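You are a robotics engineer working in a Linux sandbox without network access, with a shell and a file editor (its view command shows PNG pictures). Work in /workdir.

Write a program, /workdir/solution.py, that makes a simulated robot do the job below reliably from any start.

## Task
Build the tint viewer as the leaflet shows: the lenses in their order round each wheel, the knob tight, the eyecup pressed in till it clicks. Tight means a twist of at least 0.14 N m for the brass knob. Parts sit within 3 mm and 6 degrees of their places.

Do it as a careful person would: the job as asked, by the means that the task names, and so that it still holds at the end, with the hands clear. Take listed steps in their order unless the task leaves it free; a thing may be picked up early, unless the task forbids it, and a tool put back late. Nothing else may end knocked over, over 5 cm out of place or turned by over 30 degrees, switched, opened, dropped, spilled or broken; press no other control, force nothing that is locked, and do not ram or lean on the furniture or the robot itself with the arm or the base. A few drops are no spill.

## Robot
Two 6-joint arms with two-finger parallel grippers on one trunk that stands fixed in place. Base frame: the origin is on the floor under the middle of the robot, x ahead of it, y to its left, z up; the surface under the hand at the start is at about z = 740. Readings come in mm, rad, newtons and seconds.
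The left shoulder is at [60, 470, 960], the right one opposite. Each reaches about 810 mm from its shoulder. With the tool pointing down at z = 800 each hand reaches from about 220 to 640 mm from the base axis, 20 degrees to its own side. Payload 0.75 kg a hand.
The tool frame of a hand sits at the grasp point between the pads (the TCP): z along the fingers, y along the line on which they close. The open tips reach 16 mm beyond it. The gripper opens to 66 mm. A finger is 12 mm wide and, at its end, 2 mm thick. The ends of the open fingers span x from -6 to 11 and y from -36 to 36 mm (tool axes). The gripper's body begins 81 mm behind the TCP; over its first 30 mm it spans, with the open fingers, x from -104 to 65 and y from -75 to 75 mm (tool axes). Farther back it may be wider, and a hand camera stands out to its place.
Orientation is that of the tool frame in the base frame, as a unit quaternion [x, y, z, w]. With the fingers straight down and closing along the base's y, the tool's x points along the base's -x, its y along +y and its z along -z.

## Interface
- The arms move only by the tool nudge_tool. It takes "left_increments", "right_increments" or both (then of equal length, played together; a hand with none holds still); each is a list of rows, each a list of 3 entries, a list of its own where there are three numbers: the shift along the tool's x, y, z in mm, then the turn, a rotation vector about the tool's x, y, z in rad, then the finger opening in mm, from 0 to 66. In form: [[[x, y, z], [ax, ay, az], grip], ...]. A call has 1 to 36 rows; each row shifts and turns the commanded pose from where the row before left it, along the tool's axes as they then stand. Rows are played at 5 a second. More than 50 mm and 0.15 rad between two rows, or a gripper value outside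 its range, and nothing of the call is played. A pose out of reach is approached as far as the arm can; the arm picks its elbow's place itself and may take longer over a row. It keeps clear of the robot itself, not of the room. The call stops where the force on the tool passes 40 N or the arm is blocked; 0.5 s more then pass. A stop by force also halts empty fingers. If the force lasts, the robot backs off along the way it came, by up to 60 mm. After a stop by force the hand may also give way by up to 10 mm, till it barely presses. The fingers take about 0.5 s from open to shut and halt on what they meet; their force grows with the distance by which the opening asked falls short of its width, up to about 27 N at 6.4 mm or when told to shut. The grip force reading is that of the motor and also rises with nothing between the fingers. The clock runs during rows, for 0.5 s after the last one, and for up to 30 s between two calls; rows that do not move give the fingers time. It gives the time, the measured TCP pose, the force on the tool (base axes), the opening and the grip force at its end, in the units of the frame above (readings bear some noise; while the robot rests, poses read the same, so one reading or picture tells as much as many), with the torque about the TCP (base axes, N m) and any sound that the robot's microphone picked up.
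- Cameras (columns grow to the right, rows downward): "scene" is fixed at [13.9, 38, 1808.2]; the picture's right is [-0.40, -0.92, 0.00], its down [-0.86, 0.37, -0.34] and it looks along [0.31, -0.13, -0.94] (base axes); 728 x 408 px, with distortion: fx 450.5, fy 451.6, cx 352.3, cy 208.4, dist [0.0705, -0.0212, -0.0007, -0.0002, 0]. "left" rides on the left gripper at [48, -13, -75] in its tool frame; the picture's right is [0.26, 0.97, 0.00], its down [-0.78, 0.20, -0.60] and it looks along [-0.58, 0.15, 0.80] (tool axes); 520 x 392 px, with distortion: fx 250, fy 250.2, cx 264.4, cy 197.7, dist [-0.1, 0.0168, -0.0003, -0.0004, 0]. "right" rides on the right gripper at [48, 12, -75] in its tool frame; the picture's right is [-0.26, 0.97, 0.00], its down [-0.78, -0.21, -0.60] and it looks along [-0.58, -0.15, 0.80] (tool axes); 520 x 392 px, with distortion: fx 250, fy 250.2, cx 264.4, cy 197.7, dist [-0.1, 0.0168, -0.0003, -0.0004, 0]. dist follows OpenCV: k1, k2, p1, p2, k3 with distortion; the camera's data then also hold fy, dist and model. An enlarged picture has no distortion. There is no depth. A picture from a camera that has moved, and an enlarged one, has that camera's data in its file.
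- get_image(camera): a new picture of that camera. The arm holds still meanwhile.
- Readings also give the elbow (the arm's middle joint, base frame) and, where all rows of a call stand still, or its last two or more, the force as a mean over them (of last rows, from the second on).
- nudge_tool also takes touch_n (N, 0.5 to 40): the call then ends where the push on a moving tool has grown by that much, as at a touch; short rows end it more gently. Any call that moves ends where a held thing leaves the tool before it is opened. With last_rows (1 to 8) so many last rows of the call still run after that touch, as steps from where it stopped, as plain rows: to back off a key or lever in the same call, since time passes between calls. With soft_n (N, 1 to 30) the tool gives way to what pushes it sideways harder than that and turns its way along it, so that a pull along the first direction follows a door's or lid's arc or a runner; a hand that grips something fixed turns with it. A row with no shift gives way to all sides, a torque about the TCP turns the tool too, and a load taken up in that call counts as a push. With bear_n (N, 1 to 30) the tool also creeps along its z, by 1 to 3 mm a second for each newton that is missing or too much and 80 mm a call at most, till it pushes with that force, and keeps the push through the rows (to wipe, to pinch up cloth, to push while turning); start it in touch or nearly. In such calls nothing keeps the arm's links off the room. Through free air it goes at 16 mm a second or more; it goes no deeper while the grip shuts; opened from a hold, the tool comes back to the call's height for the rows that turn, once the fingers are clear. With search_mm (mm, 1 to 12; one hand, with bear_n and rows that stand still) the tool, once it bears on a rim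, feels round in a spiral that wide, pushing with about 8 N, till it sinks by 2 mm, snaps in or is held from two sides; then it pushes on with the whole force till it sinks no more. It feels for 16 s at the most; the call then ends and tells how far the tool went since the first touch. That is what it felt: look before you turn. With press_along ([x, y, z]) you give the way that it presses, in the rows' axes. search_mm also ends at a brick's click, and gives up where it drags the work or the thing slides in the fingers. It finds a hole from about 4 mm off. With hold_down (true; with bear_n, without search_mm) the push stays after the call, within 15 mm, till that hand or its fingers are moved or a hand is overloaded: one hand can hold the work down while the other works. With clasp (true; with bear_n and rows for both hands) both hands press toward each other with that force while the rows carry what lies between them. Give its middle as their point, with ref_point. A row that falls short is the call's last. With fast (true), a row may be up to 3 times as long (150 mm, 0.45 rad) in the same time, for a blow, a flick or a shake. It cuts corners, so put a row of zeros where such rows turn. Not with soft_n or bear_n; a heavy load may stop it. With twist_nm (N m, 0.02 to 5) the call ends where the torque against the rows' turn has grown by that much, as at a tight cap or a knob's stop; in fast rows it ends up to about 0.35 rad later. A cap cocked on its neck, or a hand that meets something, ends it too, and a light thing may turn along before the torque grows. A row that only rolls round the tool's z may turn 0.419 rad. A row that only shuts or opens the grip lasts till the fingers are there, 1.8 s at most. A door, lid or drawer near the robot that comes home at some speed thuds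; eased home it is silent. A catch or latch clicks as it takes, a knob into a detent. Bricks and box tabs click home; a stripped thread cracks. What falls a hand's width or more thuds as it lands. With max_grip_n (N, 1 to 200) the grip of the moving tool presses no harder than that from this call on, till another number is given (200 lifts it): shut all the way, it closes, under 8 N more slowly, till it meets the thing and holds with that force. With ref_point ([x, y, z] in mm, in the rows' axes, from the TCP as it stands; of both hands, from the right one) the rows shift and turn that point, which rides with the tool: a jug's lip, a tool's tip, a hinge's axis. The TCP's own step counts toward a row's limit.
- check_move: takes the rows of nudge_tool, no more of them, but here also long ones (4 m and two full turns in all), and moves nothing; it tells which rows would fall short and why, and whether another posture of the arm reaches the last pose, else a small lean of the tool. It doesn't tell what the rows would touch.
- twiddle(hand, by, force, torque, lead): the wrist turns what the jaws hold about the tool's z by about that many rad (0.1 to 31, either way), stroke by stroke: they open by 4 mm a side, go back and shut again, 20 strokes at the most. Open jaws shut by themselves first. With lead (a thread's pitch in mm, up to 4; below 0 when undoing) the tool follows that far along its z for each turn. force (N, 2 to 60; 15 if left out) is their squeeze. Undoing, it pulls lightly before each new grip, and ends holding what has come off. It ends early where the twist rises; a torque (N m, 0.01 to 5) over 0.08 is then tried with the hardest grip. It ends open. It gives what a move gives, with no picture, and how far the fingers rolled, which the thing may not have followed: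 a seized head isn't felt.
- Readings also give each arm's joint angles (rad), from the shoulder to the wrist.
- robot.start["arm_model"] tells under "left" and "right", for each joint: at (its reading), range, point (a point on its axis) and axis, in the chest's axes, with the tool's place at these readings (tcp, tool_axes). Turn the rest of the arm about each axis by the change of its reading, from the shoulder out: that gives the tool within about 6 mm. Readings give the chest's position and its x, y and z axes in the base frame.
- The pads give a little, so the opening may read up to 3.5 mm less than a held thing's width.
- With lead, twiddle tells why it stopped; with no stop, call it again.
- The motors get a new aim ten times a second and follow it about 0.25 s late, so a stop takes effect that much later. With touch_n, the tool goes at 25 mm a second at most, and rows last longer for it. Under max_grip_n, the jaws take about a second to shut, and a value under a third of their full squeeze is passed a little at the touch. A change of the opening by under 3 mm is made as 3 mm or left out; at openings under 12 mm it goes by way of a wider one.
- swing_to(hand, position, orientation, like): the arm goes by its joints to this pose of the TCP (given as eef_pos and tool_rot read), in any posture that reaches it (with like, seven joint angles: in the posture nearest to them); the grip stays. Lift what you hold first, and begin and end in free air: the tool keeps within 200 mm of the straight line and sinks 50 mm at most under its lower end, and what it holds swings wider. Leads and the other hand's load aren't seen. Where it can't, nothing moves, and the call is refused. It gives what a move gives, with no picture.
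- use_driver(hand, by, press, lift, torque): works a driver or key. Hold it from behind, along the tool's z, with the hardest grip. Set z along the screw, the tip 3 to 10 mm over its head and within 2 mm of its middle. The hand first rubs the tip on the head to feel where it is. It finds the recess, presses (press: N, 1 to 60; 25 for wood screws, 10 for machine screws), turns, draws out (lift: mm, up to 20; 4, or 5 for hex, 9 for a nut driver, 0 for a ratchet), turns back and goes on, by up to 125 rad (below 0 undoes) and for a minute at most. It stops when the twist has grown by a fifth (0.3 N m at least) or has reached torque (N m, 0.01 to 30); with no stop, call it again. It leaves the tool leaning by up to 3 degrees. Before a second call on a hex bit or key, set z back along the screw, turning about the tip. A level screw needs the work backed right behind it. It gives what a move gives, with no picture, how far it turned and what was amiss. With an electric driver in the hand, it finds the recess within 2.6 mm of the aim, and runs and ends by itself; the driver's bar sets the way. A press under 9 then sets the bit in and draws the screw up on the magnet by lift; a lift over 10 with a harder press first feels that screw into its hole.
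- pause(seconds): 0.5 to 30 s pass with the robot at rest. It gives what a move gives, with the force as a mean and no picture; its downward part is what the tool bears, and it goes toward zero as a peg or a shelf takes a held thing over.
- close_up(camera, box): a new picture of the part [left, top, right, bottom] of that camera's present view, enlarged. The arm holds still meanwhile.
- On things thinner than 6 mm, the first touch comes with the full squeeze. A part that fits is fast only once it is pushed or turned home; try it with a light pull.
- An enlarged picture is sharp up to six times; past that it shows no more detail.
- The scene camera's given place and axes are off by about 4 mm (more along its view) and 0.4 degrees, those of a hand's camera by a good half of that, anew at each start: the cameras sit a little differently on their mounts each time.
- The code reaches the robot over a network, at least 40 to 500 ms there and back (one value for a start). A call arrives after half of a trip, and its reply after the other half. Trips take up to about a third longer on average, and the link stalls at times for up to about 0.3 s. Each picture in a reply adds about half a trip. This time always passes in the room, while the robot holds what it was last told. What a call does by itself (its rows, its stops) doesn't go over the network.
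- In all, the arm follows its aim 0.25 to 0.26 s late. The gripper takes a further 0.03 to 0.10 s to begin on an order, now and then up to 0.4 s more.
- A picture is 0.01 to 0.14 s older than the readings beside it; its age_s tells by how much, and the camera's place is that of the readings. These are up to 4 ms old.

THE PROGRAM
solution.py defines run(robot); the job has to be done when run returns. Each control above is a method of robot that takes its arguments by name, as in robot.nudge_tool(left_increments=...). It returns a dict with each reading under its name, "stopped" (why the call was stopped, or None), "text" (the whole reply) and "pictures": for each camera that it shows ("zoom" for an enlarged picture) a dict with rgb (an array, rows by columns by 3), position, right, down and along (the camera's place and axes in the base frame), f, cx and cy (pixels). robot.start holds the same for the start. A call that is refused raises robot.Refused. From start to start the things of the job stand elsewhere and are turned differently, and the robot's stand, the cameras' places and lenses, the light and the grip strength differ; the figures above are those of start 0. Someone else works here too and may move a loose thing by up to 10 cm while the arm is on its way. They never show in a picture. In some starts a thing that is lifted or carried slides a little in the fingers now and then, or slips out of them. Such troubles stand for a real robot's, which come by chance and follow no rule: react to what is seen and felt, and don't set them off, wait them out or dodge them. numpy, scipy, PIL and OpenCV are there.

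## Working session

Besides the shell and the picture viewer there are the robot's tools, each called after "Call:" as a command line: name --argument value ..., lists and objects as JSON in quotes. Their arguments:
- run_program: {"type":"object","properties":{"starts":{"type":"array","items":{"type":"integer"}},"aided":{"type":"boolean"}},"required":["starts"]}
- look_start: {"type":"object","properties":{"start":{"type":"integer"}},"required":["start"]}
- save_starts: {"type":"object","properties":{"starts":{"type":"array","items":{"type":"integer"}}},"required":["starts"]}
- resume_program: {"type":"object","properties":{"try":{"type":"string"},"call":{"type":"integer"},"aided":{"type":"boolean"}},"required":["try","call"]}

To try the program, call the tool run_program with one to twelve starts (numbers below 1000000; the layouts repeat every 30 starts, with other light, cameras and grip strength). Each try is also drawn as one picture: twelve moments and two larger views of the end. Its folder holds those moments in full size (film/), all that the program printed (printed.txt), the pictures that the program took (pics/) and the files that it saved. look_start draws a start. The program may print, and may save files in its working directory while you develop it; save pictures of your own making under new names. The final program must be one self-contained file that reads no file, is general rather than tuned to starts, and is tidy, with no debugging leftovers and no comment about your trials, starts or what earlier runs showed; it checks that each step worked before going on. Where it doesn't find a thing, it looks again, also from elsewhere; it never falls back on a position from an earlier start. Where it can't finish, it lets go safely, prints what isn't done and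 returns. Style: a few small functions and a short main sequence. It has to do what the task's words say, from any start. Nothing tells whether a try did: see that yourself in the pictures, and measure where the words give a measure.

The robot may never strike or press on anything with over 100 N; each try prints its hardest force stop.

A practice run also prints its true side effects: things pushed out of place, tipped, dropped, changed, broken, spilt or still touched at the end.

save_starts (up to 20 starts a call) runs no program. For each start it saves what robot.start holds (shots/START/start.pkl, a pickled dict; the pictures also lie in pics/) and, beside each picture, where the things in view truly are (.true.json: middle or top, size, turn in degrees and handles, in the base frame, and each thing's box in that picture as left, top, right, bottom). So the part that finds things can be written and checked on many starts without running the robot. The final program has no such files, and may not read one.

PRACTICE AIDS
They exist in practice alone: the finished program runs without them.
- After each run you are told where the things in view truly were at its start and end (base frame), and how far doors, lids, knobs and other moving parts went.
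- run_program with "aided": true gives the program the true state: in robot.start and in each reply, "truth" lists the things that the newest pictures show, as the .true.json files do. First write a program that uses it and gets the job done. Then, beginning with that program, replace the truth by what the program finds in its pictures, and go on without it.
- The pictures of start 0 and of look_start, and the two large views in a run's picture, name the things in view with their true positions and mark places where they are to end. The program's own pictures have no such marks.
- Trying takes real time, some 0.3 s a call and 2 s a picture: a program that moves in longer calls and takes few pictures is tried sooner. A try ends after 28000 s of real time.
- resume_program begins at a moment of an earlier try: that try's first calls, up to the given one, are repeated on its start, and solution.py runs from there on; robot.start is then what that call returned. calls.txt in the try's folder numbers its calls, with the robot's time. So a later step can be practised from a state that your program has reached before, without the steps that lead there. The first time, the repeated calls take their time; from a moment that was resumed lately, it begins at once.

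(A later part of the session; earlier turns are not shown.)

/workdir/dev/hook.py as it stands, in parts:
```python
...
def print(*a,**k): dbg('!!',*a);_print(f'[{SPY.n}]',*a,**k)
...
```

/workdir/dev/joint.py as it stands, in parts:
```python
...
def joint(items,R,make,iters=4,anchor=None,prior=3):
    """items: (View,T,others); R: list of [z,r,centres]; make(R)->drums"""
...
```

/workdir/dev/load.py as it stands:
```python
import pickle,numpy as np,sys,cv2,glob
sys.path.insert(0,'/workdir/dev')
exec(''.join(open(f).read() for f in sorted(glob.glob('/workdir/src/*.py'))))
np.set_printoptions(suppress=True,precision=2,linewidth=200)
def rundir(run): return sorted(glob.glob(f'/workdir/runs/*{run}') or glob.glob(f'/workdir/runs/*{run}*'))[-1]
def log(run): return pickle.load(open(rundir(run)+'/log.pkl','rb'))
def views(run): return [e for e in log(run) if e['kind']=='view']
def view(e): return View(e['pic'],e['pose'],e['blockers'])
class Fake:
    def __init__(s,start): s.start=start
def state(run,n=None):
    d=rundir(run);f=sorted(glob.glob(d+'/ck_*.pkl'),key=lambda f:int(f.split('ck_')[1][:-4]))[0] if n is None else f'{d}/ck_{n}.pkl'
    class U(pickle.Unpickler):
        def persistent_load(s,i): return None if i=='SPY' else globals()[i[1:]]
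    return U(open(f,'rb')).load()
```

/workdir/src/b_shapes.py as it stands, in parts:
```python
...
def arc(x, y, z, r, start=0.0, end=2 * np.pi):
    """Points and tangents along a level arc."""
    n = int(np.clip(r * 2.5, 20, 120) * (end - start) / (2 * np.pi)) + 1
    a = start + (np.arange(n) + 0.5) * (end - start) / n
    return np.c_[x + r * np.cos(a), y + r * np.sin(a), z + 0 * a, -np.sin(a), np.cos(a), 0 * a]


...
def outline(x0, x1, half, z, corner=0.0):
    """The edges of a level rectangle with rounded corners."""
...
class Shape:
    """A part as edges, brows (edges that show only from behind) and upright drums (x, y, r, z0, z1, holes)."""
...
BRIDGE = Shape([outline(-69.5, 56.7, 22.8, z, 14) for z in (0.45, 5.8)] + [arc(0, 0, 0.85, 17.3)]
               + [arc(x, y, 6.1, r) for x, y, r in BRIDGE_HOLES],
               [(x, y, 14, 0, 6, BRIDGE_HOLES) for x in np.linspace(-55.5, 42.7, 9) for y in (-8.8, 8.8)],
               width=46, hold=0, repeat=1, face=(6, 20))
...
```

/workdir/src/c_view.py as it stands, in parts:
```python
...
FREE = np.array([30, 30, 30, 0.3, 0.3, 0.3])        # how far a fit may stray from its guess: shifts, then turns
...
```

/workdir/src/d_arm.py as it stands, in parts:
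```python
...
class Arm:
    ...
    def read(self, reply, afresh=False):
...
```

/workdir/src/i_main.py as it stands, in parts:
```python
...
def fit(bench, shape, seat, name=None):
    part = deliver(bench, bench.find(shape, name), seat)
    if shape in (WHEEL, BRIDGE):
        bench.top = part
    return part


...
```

```bash
cd /workdir
cat > /tmp/b.py <<'E'
exec(open('/workdir/dev/joint.py').read())
items=[]
for run in ('019_start3','020_start3','025_start3','024_start3','018_start1','018_start10','018_start13','018_start18'):
    V=views(run)
    for i,e in enumerate(V):
        fs=[f for f in e['fits'] if (f['name']=='BRIDGE' or f['name']=='?' and abs(f['T'][2,3]-816)<4) and f['q']>.5]
        if fs and e['pic']['f']>200:
            f=max(fs,key=lambda f:f['q']);oth=[]
            if f['name']=='?':
                g=[g for g in V[i-1]['fits'] if g['name'] in('KNOB','EYECUP')]
                if g: g=max(g,key=lambda f:f['q']);oth=[(globals()[g['name']],g['T'])]
            items.append((view(e),f['T'],oth))
print(len(items))
def ccw(e,c):
    s=np.sign(np.cross(np.c_[e[:,:2]-c,0*e[:,0]],e[:,3:])[:,2]);e=e.copy();e[:,3:]*=s[:,None];return e
def make(p):
    x0,x1,h,c,zt,zb,r0,r1,r2,zh,zl,x0b,x1b,hb=p
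    holes=[(-54,0,r0),(0,0,r1),(43,0,r2)]
    return Shape([outline(x0b,x1b,hb,zb,c)]+[arc(0,0,zl,r1)],BRIDGE.drums,[ccw(outline(x0,x1,h,zt,c),(0,0))]+[arc(x,y,zh,r)*(1,1,1,-1,-1,-1) for x,y,r in holes],repeat=1)
def score(sh,show=False):
    q=[v.fit(sh,T,FREE,o,reach=(3,2,2))[1] for v,T,o in items]
    if show:print(np.array(q))
    return np.mean(q)
print(score(BRIDGE,1))
p=np.array([-69.3,56.7,22.8,14,5.5,.45,5.45,17.3,4.4,5.6,.6,-69.3,56.7,22.8]);best_=score(make(p),1);print(best_)
for step in (.3,.15):
  for k in range(len(p)):
    for s in (step,-step):
        ok=False
        while True:
            q=p.copy();q[k]+=s;sc=score(make(q))
            if sc>best_+.002:p,best_,ok=q,sc,True
            else:break
        if ok:break
  print(p,best_)
score(make(p),1)
E
time python3 /tmp/b.py
```

```text
30
[0.72 0.78 0.67 0.79 0.67 0.77 0.83 0.69 0.82 0.76 0.7  0.55 0.8  0.67 0.49 0.69 0.69 0.67 0.76 0.71 0.77 0.71 0.78 0.75 0.83 0.81 0.79 0.86 0.85 0.8 ]
0.7396029773512134
[0.82 0.64 0.7  0.67 0.66 0.69 0.82 0.7  0.67 0.81 0.75 0.57 0.8  0.68 0.58 0.74 0.8  0.79 0.72 0.83 0.72 0.8  0.77 0.79 0.83 0.83 0.82 0.85 0.84 0.74]
0.747608737346681
[-69.3   56.7   22.8   14.     5.5    0.15   5.45  17.3    4.4    5.9    0.6  -68.7   56.7   22.2 ] 0.8223612124211859
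[-69.3   56.85  22.95  14.     5.5    0.15   5.45  17.3    4.55   5.9    0.6  -68.7   56.7   22.2 ] 0.8383128950262272
[0.81 0.91 0.87 0.94 0.81 0.93 0.94 0.85 0.94 0.91 0.87 0.51 0.95 0.68 0.63 0.77 0.78 0.81 0.9  0.84 0.91 0.84 0.9  0.85 0.83 0.86 0.81 0.84 0.84 0.8 ]
real	0m24.536s
user	0m24.135s
sys	0m0.399s
```

```bash
cd /workdir && ls && wc -l src/*.py && cat src/a_geo.py src/b_shapes.py
```

```text
dev
pics
runs
shots
solution.py
src
start0
v
   59 src/a_geo.py
  135 src/b_shapes.py
  151 src/c_view.py
  209 src/d_arm.py
  124 src/e_calib.py
  234 src/f_bench.py
  112 src/g_plan.py
  239 src/h_handle.py
  109 src/i_main.py
 1372 total
"""Builds the tint viewer with two soft arms, guided by the hand cameras. Lengths in mm, angles in rad."""
import functools
import itertools

import cv2
import numpy as np
from scipy.optimize import least_squares, linear_sum_assignment
from scipy.spatial import ConvexHull
from scipy.spatial.transform import Rotation

inv, norm = np.linalg.inv, np.linalg.norm


# ---------------------------------------------------------------- frames

def frame(shift=(0, 0, 0), turn=(0, 0, 0)):
    """A 4 x 4 pose from a shift and a rotation vector."""
    T = np.eye(4)
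    T[:3, :3] = cv2.Rodrigues(np.array(turn, float))[0]
    T[:3, 3] = shift
    return T


def upright(x, y, z, yaw=0.0):
    return frame((x, y, z), (0, 0, yaw))


def moved(T, points):
    return np.asarray(points, float) @ T[:3, :3].T + T[:3, 3]


def stepped(T, step):
    """T shifted, and turned about its own origin, by six numbers in the outer axes."""
    out = frame(T[:3, 3] + step[:3], step[3:])
    out[:3, :3] = out[:3, :3] @ T[:3, :3]
    return out


def difference(A, B):
    """The step that takes pose B to pose A."""
    turn = Rotation.from_matrix(A[..., :3, :3] @ B[..., :3, :3].swapaxes(-1, -2)).as_rotvec()
    return np.concatenate([A[..., :3, 3] - B[..., :3, 3], turn], -1)


def heading(T):
    return np.arctan2(T[1, 0], T[0, 0])


def tilt(T):
    return np.arccos(np.clip(T[2, 2], -1, 1))


def wrapped(angle, period=2 * np.pi):
    return (angle + period / 2) % period - period / 2


def polar(radius, angle):
    return np.array([radius * np.cos(angle), radius * np.sin(angle)])


# ---------------------------------------------------------------- shapes

def arc(x, y, z, r, start=0.0, end=2 * np.pi):
    """Points and tangents along a level arc."""
    n = int(np.clip(r * 2.5, 20, 120) * (end - start) / (2 * np.pi)) + 1
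    a = start + (np.arange(n) + 0.5) * (end - start) / n
    return np.c_[x + r * np.cos(a), y + r * np.sin(a), z + 0 * a, -np.sin(a), np.cos(a), 0 * a]


def line(a, b, spacing=4.0):
    a, b = np.array(a, float), np.array(b, float)
    n = max(3, int(norm(b - a) / spacing))
    share = (np.arange(n)[:, None] + 0.5) / n
    return np.c_[a + (b - a) * share, np.tile((b - a) / norm(b - a), (n, 1))]


def outline(x0, x1, half, z, corner=0.0):
    """The edges of a level rectangle with rounded corners."""
    parts = [line((x0 + corner, s * half, z), (x1 - corner, s * half, z)) for s in (-1, 1)]
    parts += [line((x, corner - half, z), (x, half - corner, z)) for x in (x0, x1)]
    centres = [(x1 - corner, half - corner), (x0 + corner, half - corner),
               (x0 + corner, corner - half), (x1 - corner, corner - half)]
    parts += [arc(*c, z, corner, k * np.pi / 2, (k + 1) * np.pi / 2) for k, c in enumerate(centres) if corner]
    return np.vstack(parts)


def placed(T, edges):
    return np.c_[moved(T, edges[:, :3]), edges[:, 3:] @ T[:3, :3].T]


class Shape:
    """A part as edges, brows (edges that show only from behind) and upright drums (x, y, r, z0, z1, holes)."""

    def __init__(self, edges, drums=(), brows=(), width=0.0, hold=0.0, repeat=24, face=(0, 0)):
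        self.fixed, self.brows, self.drums = np.vstack(edges), np.vstack([np.zeros((0, 6)), *brows]), drums
        self.width, self.hold = width, hold       # where it is gripped: how wide it is there, and how high that is
        self.repeat = repeat                      # how often it looks the same in a full turn; 24 if it is round
        self.yaws = np.arange(0, 2 * np.pi / repeat, 0.15) if repeat < 24 else [0.0]
        self.face = arc(0, 0, *face)[:, :3]       # a ring (height, radius) on its top that shows its colour
        self.skin = np.vstack([self.fixed] + [arc(x, y, z, r)[::2] for x, y, r, z0, z1, _ in drums
                                              for z in np.linspace(z0, z1, 2 + int(z1 - z0) // 8)])[:, :3]
        self.radius = norm(self.skin[:, :2], axis=1).max()

    def edges(self, eye):
        parts = [self.fixed, self.brows[np.cross(eye - self.brows[:, :3], self.brows[:, 3:])[:, 2] < 0]]
        for x, y, r, z0, z1, _ in self.drums:
            away = eye[:2] - (x, y)
            if norm(away) > 1.3 * r and z1 - z0 > 6:
                for s in (-1, 1):
                    p = (x, y) + polar(r, np.arctan2(away[1], away[0]) + s * np.arccos(r / norm(away)))
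                    parts.append(line((*p, z0 + 1), (*p, z1 - 1), 2.5))
        return np.vstack(parts)

    def hides(self, points, eye, margin=-0.35):
        """Which of the points, in the part's frame, lie behind it as seen from the eye."""
        hidden = np.zeros(len(points), bool)
        ray = eye - points
        rise = np.where(abs(ray[:, 2]) < 1e-6, 1e-6, ray[:, 2])
        for x, y, r, z0, z1, holes in self.drums:
            span = np.sort([(z0 - margin - points[:, 2]) / rise, (z1 + margin - points[:, 2]) / rise], 0).clip(0, 1)
            a, b = (points[:, :2] + ray[:, :2] * s[:, None] for s in span)
            share = (((x, y) - a) * (b - a)).sum(1) / (((b - a) ** 2).sum(1) + 1e-9)
            hit = (span[1] > span[0]) & (norm(a + (b - a) * share.clip(0, 1)[:, None] - (x, y), axis=1) < r + margin)
            for hx, hy, hr in holes:
                hit &= np.maximum(norm(a - (hx, hy), axis=1), norm(b - (hx, hy), axis=1)) > hr - margin
            hidden |= hit
        return hidden


def joined(things):
    """One shape out of several upright (shape, pose) pairs."""
    drums = [(*moved(T, (x, y, 0))[:2], r, z0 + T[2, 3], z1 + T[2, 3],
              [(*moved(T, (hx, hy, 0))[:2], hr) for hx, hy, hr in holes])
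             for shape, T in things for x, y, r, z0, z1, holes in shape.drums]
    edges, brows = zip(*[(placed(T, shape.fixed), placed(T, shape.brows)) for shape, T in things])
    return Shape(edges, drums, brows, repeat=things[0][0].repeat)


SEATS = [polar(54, k * np.pi / 3) for k in range(6)]
POST = 97.0
TRAY = Shape([outline(-165, 165, 138, 12, 5), outline(-160, 160, 133, 12)])
BASE = Shape([outline(-75, 115, 75, 0), outline(36.5, 72.3, 17.8, 0), arc(0, 0, 0, 5), arc(POST, 0, 0, 8),
              arc(0, 0, 80, 3.1), arc(POST, 0, 60.3, 8), arc(POST, 0, 73, 3)],
             [(0, 0, 5, 0, 68, []), (0, 0, 3.7, 68, 80, []), (POST, 0, 8, 0, 60.4, []), (POST, 0, 4, 60.4, 73, [])],
             width=10, hold=12, repeat=1)
WHEEL = Shape([arc(0, 0, 0.4, 80)] + [arc(*c, 0.4, 17.3) for c in SEATS],
              [(0, 0, 80, 0, 5, [(*c, 17.2) for c in SEATS]), (0, 0, 15, 5, 18, [])],
              [arc(0, 0, 4.6, 80), arc(0, 0, 17.3, 14.8)] + [arc(*c, 4.3, 17.2) * (1, 1, 1, -1, -1, -1) for c in SEATS],
              width=30, hold=8, repeat=6, face=(5, 28))
LENS = Shape([arc(0, 0, 13.5, 19.9), arc(0, 0, 14, 15.4), arc(0, 0, 12.1, 14.1), arc(0, 0, 5.9, 19.9)],
             [(0, 0, 20, 5.5, 14, [(0, 0, 15.3)]), (0, 0, 16.6, 0.8, 5.5, [])], width=40, hold=7, face=(14, 17.6))
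SPACER = Shape([arc(0, 0, 7.75, 12.85), arc(0, 0, 7.05, 5.3), arc(0, 0, 0.3, 13)],
               [(0, 0, 13, 0, 8, [(0, 0, 6)])], width=26, hold=2, face=(8, 9.5))
KNOB = Shape([arc(0, 0, z, r) for z, r in ((18, 13.4), (16.5, 14.85), (6.1, 14.7), (0, 8.8), (0, 4.4))],
             [(0, 0, 15, 6, 16.6, []), (0, 0, 8.8, 0, 6, [])], width=30, hold=5, face=(18, 9))
EYECUP = Shape([arc(0, 0, z, r) for z, r in ((27.6, 20.4), (28, 17.9), (24, 13.9), (6.4, 20.45), (3, 13.9))],
               [(0, 0, 20.45, 6.4, 24, [(0, 0, 13.9)]), (0, 0, 20.45, 24, 27.6, [(0, 0, 18)]),
                (0, 0, 17, 3, 6.4, [(0, 0, 13.9)])], width=41, hold=10, face=(28, 19))
BRIDGE_HOLES = [(-54, 0, 5.45), (0, 0, 17.3), (POST - 54, 0, 4.4)]
BRIDGE = Shape([outline(-69.5, 56.7, 22.8, z, 14) for z in (0.45, 5.8)] + [arc(0, 0, 0.85, 17.3)]
               + [arc(x, y, 6.1, r) for x, y, r in BRIDGE_HOLES],
               [(x, y, 14, 0, 6, BRIDGE_HOLES) for x in np.linspace(-55.5, 42.7, 9) for y in (-8.8, 8.8)],
               width=46, hold=0, repeat=1, face=(6, 20))

TIP = np.array([3.2, 0.0, 16.0])       # the middle of the fingers' ends in the tool frame


def finger_edges(gap):
    ends = [((8.1, 0, 16), (-1.7, 0, 16)), ((-2.4, 0.2, 14), (-14.5, 3.46, -20)), ((8.5, 2.85, 14), (12.4, 11.04, -5))]
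    return Shape([line(*((np.array(pair) + (0, gap / 2, 0)) * (1, s, 1)), 1.2) for pair in ends for s in (-1, 1)])


def finger_bodies(gap):
    """The corners of convex bodies that enclose the fingers."""
    blade = [(9, -0.7, 17), (-2.5, -0.7, 17), (9, 3, 17), (19, 24, -30), (19, 3, -30), (-30, 5, -55), (-30, 30, -55)]
    root = [(x, y, z) for x, z in ((14, -31), (24, -35), (30, -43), (31, -55), (-30, -55), (20, -64)) for y in (3, 60)]
    return [(np.array(body) + (0, gap / 2, 0)) * (1, s, 1) for body in (blade, root) for s in (-1, 1)]


def box(xs, ys, zs):
    return np.array(list(itertools.product(xs, ys, zs)), float)


@functools.lru_cache
def gripper_faces(gap):
    bodies = finger_bodies(gap) + [box((-104, 65), (-75, 75), (-81, -200)), box((34, 62), (-27, 27), (-66, -81))]
    return [ConvexHull(body).equations for body in bodies]


def clearance(tool, gap, points):
    """About how far the gripper stays from the nearest of the points."""
    local = moved(inv(tool), points)
    local = local[(local[:, 2] < 26) & (abs(local[:, 0]) < 115) & (abs(local[:, 1]) < 100)]
    return min((local @ faces[:, :3].T + faces[:, 3]).max(1).min(initial=9) for faces in gripper_faces(gap))
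```

```bash
cd /workdir && cat src/c_view.py src/d_arm.py
```

```text
# ---------------------------------------------------------------- pictures

FREE = np.array([30, 30, 30, 0.3, 0.3, 0.3])        # how far a fit may stray from its guess: shifts, then turns
LEVEL = np.array([30, 30, 1.5, 0.006, 0.006, 0.3])
UPRIGHT = np.array([30, 30, 5, 0.006, 0.006, 0.3])
STEADY = np.array([30, 30, 30, 1e-4, 1e-4, 0.3])


def camera_pose(picture):
    T = frame(picture["position"])
    T[:3, :3] = Rotation.from_matrix(np.c_[picture["right"], picture["down"], picture["along"]]).as_matrix()
    return T


def sample(image, pixels):
    """The image at sub-pixel places; zero outside it."""
    flat = pixels.reshape(-1, 2).astype(np.float32)
    padded = np.vstack([flat, np.zeros((-len(flat) % 512, 2), np.float32)]).reshape(-1, 512, 2)
    values = cv2.remap(image, padded, None, cv2.INTER_LINEAR).reshape(len(padded) * 512, -1)
    return values[:len(flat)].reshape(*pixels.shape[:-1], -1)


class View:
    """An undistorted picture, the true pose of its camera, and a mask of what the fingers leave clear."""

    def __init__(self, picture, pose, blockers=()):
        self.picture, self.rgb, self.pose, self.eye = picture, picture["rgb"], pose, pose[:3, 3]
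        self.focus, self.centre = picture["f"], np.array([picture["cx"], picture["cy"]])
        self.image = cv2.GaussianBlur(16 * np.sqrt(self.rgb.astype(np.float32) + 4), (0, 0), 0.7)
        self.clear = np.pad(np.ones(np.subtract(self.rgb.shape[:2], 6), np.float32), 3)
        for corners in blockers:
            cv2.fillConvexPoly(self.clear, cv2.convexHull(self.pixels(corners).clip(-9999, 9999).astype(np.int32)), 0)

    def pixels(self, points):
        local = (points - self.eye) @ self.pose[:3, :3]
        return local[..., :2] / np.maximum(local[..., 2:], 1) * self.focus + self.centre

    def scale(self, point):
        """Pixels per mm at a point."""
        return self.focus / max((point - self.eye) @ self.pose[:3, 2], 50)

    def shows(self, points):
        return sample(self.clear, self.pixels(points))[..., 0] > 0.9

    def edges(self, shape, T, others=()):
        """Points and tangents of the edges that neither the part itself nor other (shape, pose) pairs hide."""
        eye = moved(inv(T), self.eye)
        edges = shape.edges(eye)
        points, tangents = np.hsplit(placed(T, edges[~shape.hides(edges[:, :3], eye)]), 2)
        keep = np.ones(len(points), bool)
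        for other, pose in others:
            keep &= ~other.hides(moved(inv(pose), points), moved(inv(pose), self.eye), 1.0)
        return points[keep], tangents[keep]

    def ignore(self, things):
        """Masks the edges of these (shape, pose) pairs, so that a search finds only new things."""
        for shape, T in things:
            for u, v in self.pixels(self.edges(shape, T)[0]).clip(-99, 9999).round().astype(int).tolist():
                cv2.circle(self.clear, (u, v), 3, 0, -1)

    def colour(self, shape, T):
        """The logarithm of the red, green and blue on a part's top."""
        points = moved(T, shape.face)
        shown = self.pixels(points[self.shows(points)])
        return np.log(np.median(sample(self.rgb, shown), 0) + 8.0) if len(shown) else np.zeros(3)

    def normals(self, points, tangents):
        pixels = self.pixels(points)
        along = self.pixels(points + 0.1 * tangents) - pixels
        return pixels, along[..., ::-1] * (-1, 1) / (norm(along, axis=-1, keepdims=True) + 1e-9)

    def offsets(self, pixels, normals, reach):
        """How far along its normal each pixel is from a strong edge nearby, and whether there is one."""
        steps = np.arange(-reach - 1, reach + 1.01, 0.5)
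        across = pixels[:, None] + normals[:, None] * steps[:, None]
        profile = sum(sample(self.image, across + s * normals[:, None, ::-1] * (-1, 1)) for s in (-1.5, 0, 1.5)) / 3
        slope = norm(profile[:, 2:] - profile[:, :-2], axis=2)
        before, here, after, steps = slope[:, :-2], slope[:, 1:-1], slope[:, 2:], steps[2:-2]
        merit = np.sqrt(here) * np.exp(-0.5 * (steps / reach) ** 2) * ((here >= before) & (here >= after))
        best = (np.arange(len(pixels)), merit.argmax(1))
        a, b, c = before[best], here[best], after[best]
        fine = np.clip(0.5 * (a - c) / np.minimum(a - 2 * b + c, -1e-6), -1, 1)
        return steps[best[1]] + 0.5 * fine, (merit[best] > 0) & (b > 2.0)

    def fit(self, shape, guess, slack=LEVEL, others=(), reach=(6, 4, 3, 2, 2)):
        """The pose that lays the part's edges on the picture's, and the share of its visible edges that agree."""
        T, agreed, enough = guess, 0.0, min(0.4 * len(self.edges(shape, guess)[0]), 120)
        for r in reach:
            points, tangents = self.edges(shape, T, others)
            shown = self.shows(points)
            if shown.sum() < 20:
                return guess, 0.0
            points, tangents = points[shown], tangents[shown]
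            pixels, normals = self.normals(points, tangents)
            offsets, found = self.offsets(pixels, normals, r)
            rates = np.array([((self.pixels(moved(stepped(T, 1e-4 * s) @ inv(T), points)) - pixels) * normals).sum(1)
                              for s in np.eye(6)]).T / 1e-4
            prior, step = np.diag(1.5 / slack ** 2), np.zeros(6)
            for k in range(6):
                weight = found / (1 + ((offsets - rates @ step) / max(0.4, r / (2 + k))) ** 2)
                step = np.linalg.solve(rates.T @ (rates * weight[:, None]) + prior,
                                       rates.T @ (weight * offsets) + prior @ difference(guess, T))
            T = stepped(T, step)
            close = abs(offsets - rates @ step) < max(0.5, 0.15 * self.scale(T[:3, 3]))
            agreed = (found & close).sum() / max(len(points), enough)
        return T, agreed

    def directions(self, blur):
        """Per pixel the doubled angle of the edge there, as a vector whose length saturates with contrast."""
        smooth = cv2.GaussianBlur(self.image, (0, 0), 0.6 * blur)
        gx, gy = (cv2.Sobel(smooth, -1, *order) * blur / 8 for order in ((1, 0), (0, 1)))
        xx, yy, xy = ((a * b).sum(2) for a, b in ((gx, gx), (gy, gy), (gx, gy)))
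        return np.dstack([xx - yy, 2 * xy]) * (self.clear / (xx + yy + 25))[..., None]

    def search(self, shape, guess, radius, yaws=(0.0,), others=(), spacing=None, count=3):
        """The best poses, best first, of a part that is shifted level from the guess by up to the radius."""
        spacing = spacing or max(radius / 25, 1.5 / self.scale(guess[:3, 3]))
        field = self.directions(max(1.0, 0.7 * spacing * self.scale(guess[:3, 3])))
        steps = np.arange(-np.ceil(radius / spacing), np.ceil(radius / spacing) + 1) * spacing
        shifts, peaks = np.stack(np.meshgrid(steps, steps, 0.0), -1).reshape(len(steps), -1, 3), []
        for yaw in yaws:
            T = stepped(guess, np.r_[0, 0, 0, 0, 0, yaw])
            points, tangents = self.edges(shape, T, others)
            if len(points):
                every = slice(None, None, len(points) // 90 + 1)
                pixels, n = self.normals(points[every] + shifts[:, :, None], tangents[every])
                seen = sample(field, pixels)
                score = (seen[..., 0] * (n[..., 0] ** 2 - n[..., 1] ** 2) + seen[..., 1] * 2 * n.prod(-1)).mean(-1)
                top = score >= cv2.dilate(score, np.ones((5, 5)))
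                peaks += [(s, frame(shift) @ T) for s, shift in zip(score[top], shifts[top]) if s > 0.05]
        return [T for _, T in sorted(peaks, key=lambda peak: -peak[0])[:count]]

    def locate(self, shape, guess, radius, yaws=(0.0,), slack=LEVEL, others=()):
        fits = [self.fit(shape, T, slack, others) for T in self.search(shape, guess, radius, yaws, others)]
        return max(fits, key=lambda fit: fit[1], default=(guess, 0.0))

    def measure(self, shape, guess, radius, yaws=(0.0,), others=()):
        """Locates a part in all six ways, but keeps the guess's tilt unless the picture clearly shows another."""
        T, quality = self.locate(shape, guess, radius, yaws, FREE, others)
        slant = np.cross(T[:3, 2], guess[:3, 2])
        if norm(slant) * shape.radius < 1:
            T, quality = self.fit(shape, stepped(T, np.r_[0, 0, 0, slant]), STEADY, others, reach=(3, 2, 2))
        return T, quality

    def spot(self, shape, guess, radius, others=()):
        """Locates a big part that may lie far off, turned any way, in a picture whose camera is roughly known."""
        guesses = self.search(shape, guess, radius, shape.yaws, others, spacing=5, count=5)
        fits = [self.fit(shape, T, FREE, others, reach=(10, 8, 6, 4, 3, 2, 2)) for T in guesses]
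        return max(fits, key=lambda fit: fit[1], default=(guess, 0.0))


# ---------------------------------------------------------------- arms

JOINTS = [0, 1, 3, 4, 5, 6]            # the readings hold a seventh joint that never moves
DOWN = frame(turn=(0, np.pi, 0))
WRIST = np.array([0.0, 0.0, -200.0])   # in the tool frame
STIFFNESS = np.array([45, 250, 170, 10, 90, 6])        # of the joints, in N m per rad
# Expected size of an arm's errors: joint zeros, sag under weight, the shoulder's mount, the gripper's mount.
ERRORS = np.r_[0.03, 0.015, 0.02, 0.08, 0.03, 0.08, 1e-6, 0.01, 0.015, 0.05, 0.04, 1e-6,
               4, 4, 4, 0.007, 0.007, 0.007, 0.5, 0.5, 2, 0.004, 0.004, 0.004]


class Mishap(Exception):
    """Something went wrong, and may be tried again."""


class Unfinished(Exception):
    """The job cannot go on."""


def hand_pose(tip, facing, lean=0.0):
    """The tool with its fingers' ends at a point, its camera looking along `facing`, leaning that way too."""
    return upright(*tip, facing) @ frame(turn=(0, -lean, 0)) @ DOWN @ frame(-TIP)


class Arm:
    """One arm: its calibrated kinematics, moves that make up for friction, its gripper and its camera."""

    def __init__(self, robot, side):
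        self.robot, self.side = robot, side
        model = robot.start["arm_model"][side]
        chest = np.array(robot.start["chest position"])
        self.rest, self.limits = np.array(model["at"])[JOINTS], np.array(model["range"])[JOINTS]
        self.points, axes = np.array(model["point"])[JOINTS] + chest, np.array(model["axis"])[JOINTS]
        self.axes, self.shoulder = axes / norm(axes, axis=1, keepdims=True), self.points[1]
        self.twists = np.zeros((6, 4, 4))
        self.twists[:, :3, :3] = np.cross(np.eye(3), self.axes[:, None])
        self.twists[:, :3, 3] = np.cross(self.points, self.axes)
        self.home = frame(model["tcp"] + chest)
        self.home[:3, :3] = Rotation.from_matrix(np.transpose(model["tool_axes"])).as_matrix()
        picture = robot.start["pictures"][side]
        self.optics = dict(picture, rgb=None, size=picture["rgb"].shape[1::-1])
        self.camera = self.given_camera = inv(self.home) @ camera_pose(picture)
        self.errors, self.opening, self.clicked = np.zeros(len(ERRORS)), 66.0, False
        self.read(robot.start, afresh=True)

    def read(self, reply, afresh=False):
        self.q = np.array(reply[self.side + "_joint angles"])[JOINTS]
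        self.gap, self.force = reply[self.side + "_finger_gap"], np.array(reply[self.side + "_ft_force"])
        self.twist = reply[self.side + "_torque"][2]
        self.clicked |= any(sound in str(reply.get("heard")) for sound in ("click", "snap"))
        tool = frame(reply[self.side + "_eef_pos"], Rotation.from_quat(reply[self.side + "_tool_rot"]).as_rotvec())
        self.refine(tool, 0.0008)
        if afresh or reply["stopped"]:
            self.aim, self.bias = self.q.copy(), np.zeros(6)

    def refine(self, tool, rough):
        """Sharpens the joint readings by the finer reading of the tool's pose, whose turn is good to `rough`."""
        weight = 1 / np.array([0.06, 0.06, 0.06, rough, rough, rough])
        rates = np.vstack([self.rates(self.nominal, self.q) * weight[:, None], np.eye(6) / 0.0007])
        self.q = self.q + np.linalg.lstsq(rates, np.r_[difference(tool, self.nominal(self.q)) * weight, np.zeros(6)], None)[0]

    @staticmethod
    def rates(pose_of, q):
        """How the tool shifts and turns with each joint."""
        poses = pose_of(q + 1e-5 * np.eye(7, 6, -1))
        return difference(poses[1:], poses[0]).T / 1e-5

    def links(self, q):
        angle = (q - self.rest)[..., None, None]
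        turns = np.eye(4) + np.sin(angle) * self.twists + (1 - np.cos(angle)) * (self.twists @ self.twists)
        return np.stack(list(itertools.accumulate(np.moveaxis(turns, -3, 0), np.matmul)), -3)

    def nominal(self, q):
        """The tool's pose as the robot reckons it."""
        return self.links(q)[..., 5, :, :] @ self.home

    def pose(self, q=None, errors=None):
        """The tool's true pose."""
        q, e = self.q if q is None else q, self.errors if errors is None else errors
        links = self.links(q)
        weight = (links[..., 5, :, :] @ self.home @ (0, 0, -130, 1))[..., None, :3]
        axes, points = ((links[..., :3, :3] @ v[..., None])[..., 0] for v in (self.axes, self.points))
        lever = np.cross(axes, weight - points - links[..., :3, 3])[..., 2] / 500
        mount = frame(self.shoulder + e[12:15], e[15:18]) @ frame(-self.shoulder)
        return mount @ self.nominal(q + e[:6] + e[6:12] * lever) @ frame(e[18:21], e[21:])

    def bearing(self, point):
        return np.arctan2(*(point[:2] - self.shoulder[:2])[::-1])

    def stretch(self, T):
        """How far the wrist is from the shoulder; the arm is straight at 606."""
        return norm(moved(T, WRIST) - self.shoulder)

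    def joints(self, T):
        """The readings at which the tool truly has this pose, or None."""
        bearing, facing = self.bearing(moved(T, WRIST)), np.arctan2(-T[0, 1], T[1, 1])
        signs = np.sign(self.axes[:, 2])
        q = np.array([signs[0] * bearing, 0.2, 1.3, 0, 1.4, signs[5] * wrapped(facing - bearing)])
        for _ in range(25):
            step = np.linalg.solve(self.rates(self.pose, q), difference(T, self.pose(q)))
            q = q + step * min(1, 0.4 / (abs(step).max() + 1e-12))
            q[2] = max(q[2], 0.25)
            if abs(step).max() < 1e-5:
                return q if np.all((q > self.limits[:, 0] + 0.04) & (q < self.limits[:, 1] - 0.04)) else None
        return None

    def need(self, T):
        q = self.joints(T)
        if q is None:
            raise Mishap(f"the {self.side} arm cannot reach {T[:3, 3].round()}")
        return q

    def rows(self, aim, pace):
        """Rows that take the command to these joint angles, at about so many mm a row, and end gently."""
        path = self.nominal(np.linspace(self.aim, aim, 9))
        steps = difference(path[1:], path[:-1])
        n = max(2, int(np.ceil(8 * np.maximum(norm(steps[:, :3], axis=1), 300 * norm(steps[:, 3:], axis=1)).max() / pace)))
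        path = self.nominal(self.aim + np.r_[np.arange(n), n - 0.3, n][:, None] / n * (aim - self.aim))
        self.aim = aim
        return [[s[:3].tolist(), s[3:].tolist(), self.opening] for s in difference(inv(path[:-1]) @ path[1:], np.eye(4))]

    def still(self, count=1):
        return [[[0, 0, 0], [0, 0, 0], self.opening]] * count

    def play(self, rows, **options):
        for k in range(0, len(rows), 36):
            reply = self.robot.nudge_tool(**{self.side + "_increments": rows[k:k + 36]}, **options)
            self.read(reply)
            if reply["stopped"] and not ("twist_nm" in options and "torque" in reply["stopped"]):
                raise Mishap(f"the {self.side} arm stopped: {reply['stopped']}")
        return reply

    def lag(self, q, way):
        """How far the aim must lead each joint: its friction when it moves this way, and its sag."""
        out = norm(moved(self.nominal(q), WRIST)[:2] - self.shoulder[:2])
        friction = np.array([2.3, 2 + 0.026 * out, 5, 2.3, 2.3, 2]) * 1e-3
        return friction * way + self.bias + (0, -5e-5 * (out - 330), 0, 0, 0, 0)

    def go(self, *poses, pace=40, learn=0.5):
        """One call through these poses. What the joints then lack goes into the next aims, by the share `learn`."""
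        rows, q = [], self.q
        for goal in map(self.need, poses):
            rows += self.rows(goal + self.lag(goal, np.clip((goal - q) / 0.003, -1, 1)), pace)
            q = goal
        reply = self.play(rows)
        self.bias += learn * np.clip(q - self.q, -0.02, 0.02)
        return reply

    def trim(self, T, within=0.5, tries=4):
        """Brings the fingers over T's place with the light wrist joints, while friction holds the others."""
        for _ in range(tries):
            miss = difference(T, self.pose())[[0, 1, 5]]
            if norm(miss * (1, 1, 40)) < within:
                break
            step = np.zeros(6)
            step[3:] = np.linalg.solve(self.rates(self.pose, self.q)[[0, 1, 5], 3:], miss.clip(-4, 4))
            goal = self.q + step
            self.play(self.rows(goal + self.lag(goal, np.clip(step / 0.002, -1, 1)), 10))
            self.bias[3:] += 0.5 * (goal - self.q)[3:]

    def glide(self, T, stride=18.0):
        """A straight move in short calls, each of which corrects the one before."""
        start = self.pose()
        way = difference(T, start)
        n = int(np.ceil(max(norm(way[:3]), 100 * norm(way[3:])) / stride))
        for k in range(1, n + 1):
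            self.go(stepped(start, way * k / n), pace=10)

    def push(self, q, force):
        """Leans on what the fingers touch at these joint angles, straight down, with about so many N."""
        levers = self.rates(lambda q: self.pose(q) @ frame(TIP), q)[2] / 1000
        self.play(self.rows(q + self.lag(q, np.clip(-levers / 0.1, -1, 1)) - force * levers / STIFFNESS, 5))

    def rolled(self):
        """How far the hand is turned clockwise, as it sees it, on the last joint."""
        return self.aim[5] * np.sign(self.axes[5] @ self.home[:3, 2])

    def roll(self, goal, step=0.4, **options):
        """Turns the last joint alone; tells whether the twist stopped it."""
        angle = goal - self.rolled()
        n = int(abs(angle) / step) + 1
        self.aim = self.aim + (0, 0, 0, 0, 0, angle * np.sign(self.axes[5] @ self.home[:3, 2]))
        return self.play([[[0, 0, 0], [0, 0, angle / n], self.opening]] * n, **options)["stopped"]

    def grip(self, opening, force=200):
        self.opening = float(opening)
        self.play(self.still(3), max_grip_n=force)

    def look(self, point=None, radius=None):
        """A picture of all that the hand camera sees, or of so many mm around a point."""
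        tool, box = self.pose(), np.array([0, 0, *self.optics["size"]], float)
        if point is not None:
            local = moved(inv(tool @ self.camera), point)
            flat, f = local[:2] / local[2], self.optics["f"]
            middle = flat * f * (1 + self.optics["dist"][0] * min(flat @ flat, 1)) + (self.optics["cx"], self.optics["cy"])
            half = np.minimum(max(radius * f / local[2], 33) * np.array([4 / 3, 1]), box[2:] / 2)
            middle = middle.clip(half, box[2:] - half)
            box = np.r_[middle - half, middle + half]
        picture = self.robot.close_up(camera=self.side, box=box.round(1).tolist())["pictures"]["zoom"]
        self.refine(camera_pose(picture) @ inv(self.given_camera), 0.0001)
        tool = self.pose()
        return View(picture, tool @ self.camera, [moved(tool, body) for body in finger_bodies(self.gap)])

    def vantage(self, point, distance, facing, lean=0.0):
        """The tool's pose from which the point shows between the fingers' ends, so far from the camera."""
        T, eye = hand_pose(point, facing, lean), self.camera[:3, 3]
        return T @ frame((eye - TIP) * (distance / norm(eye - TIP) - 1))
```

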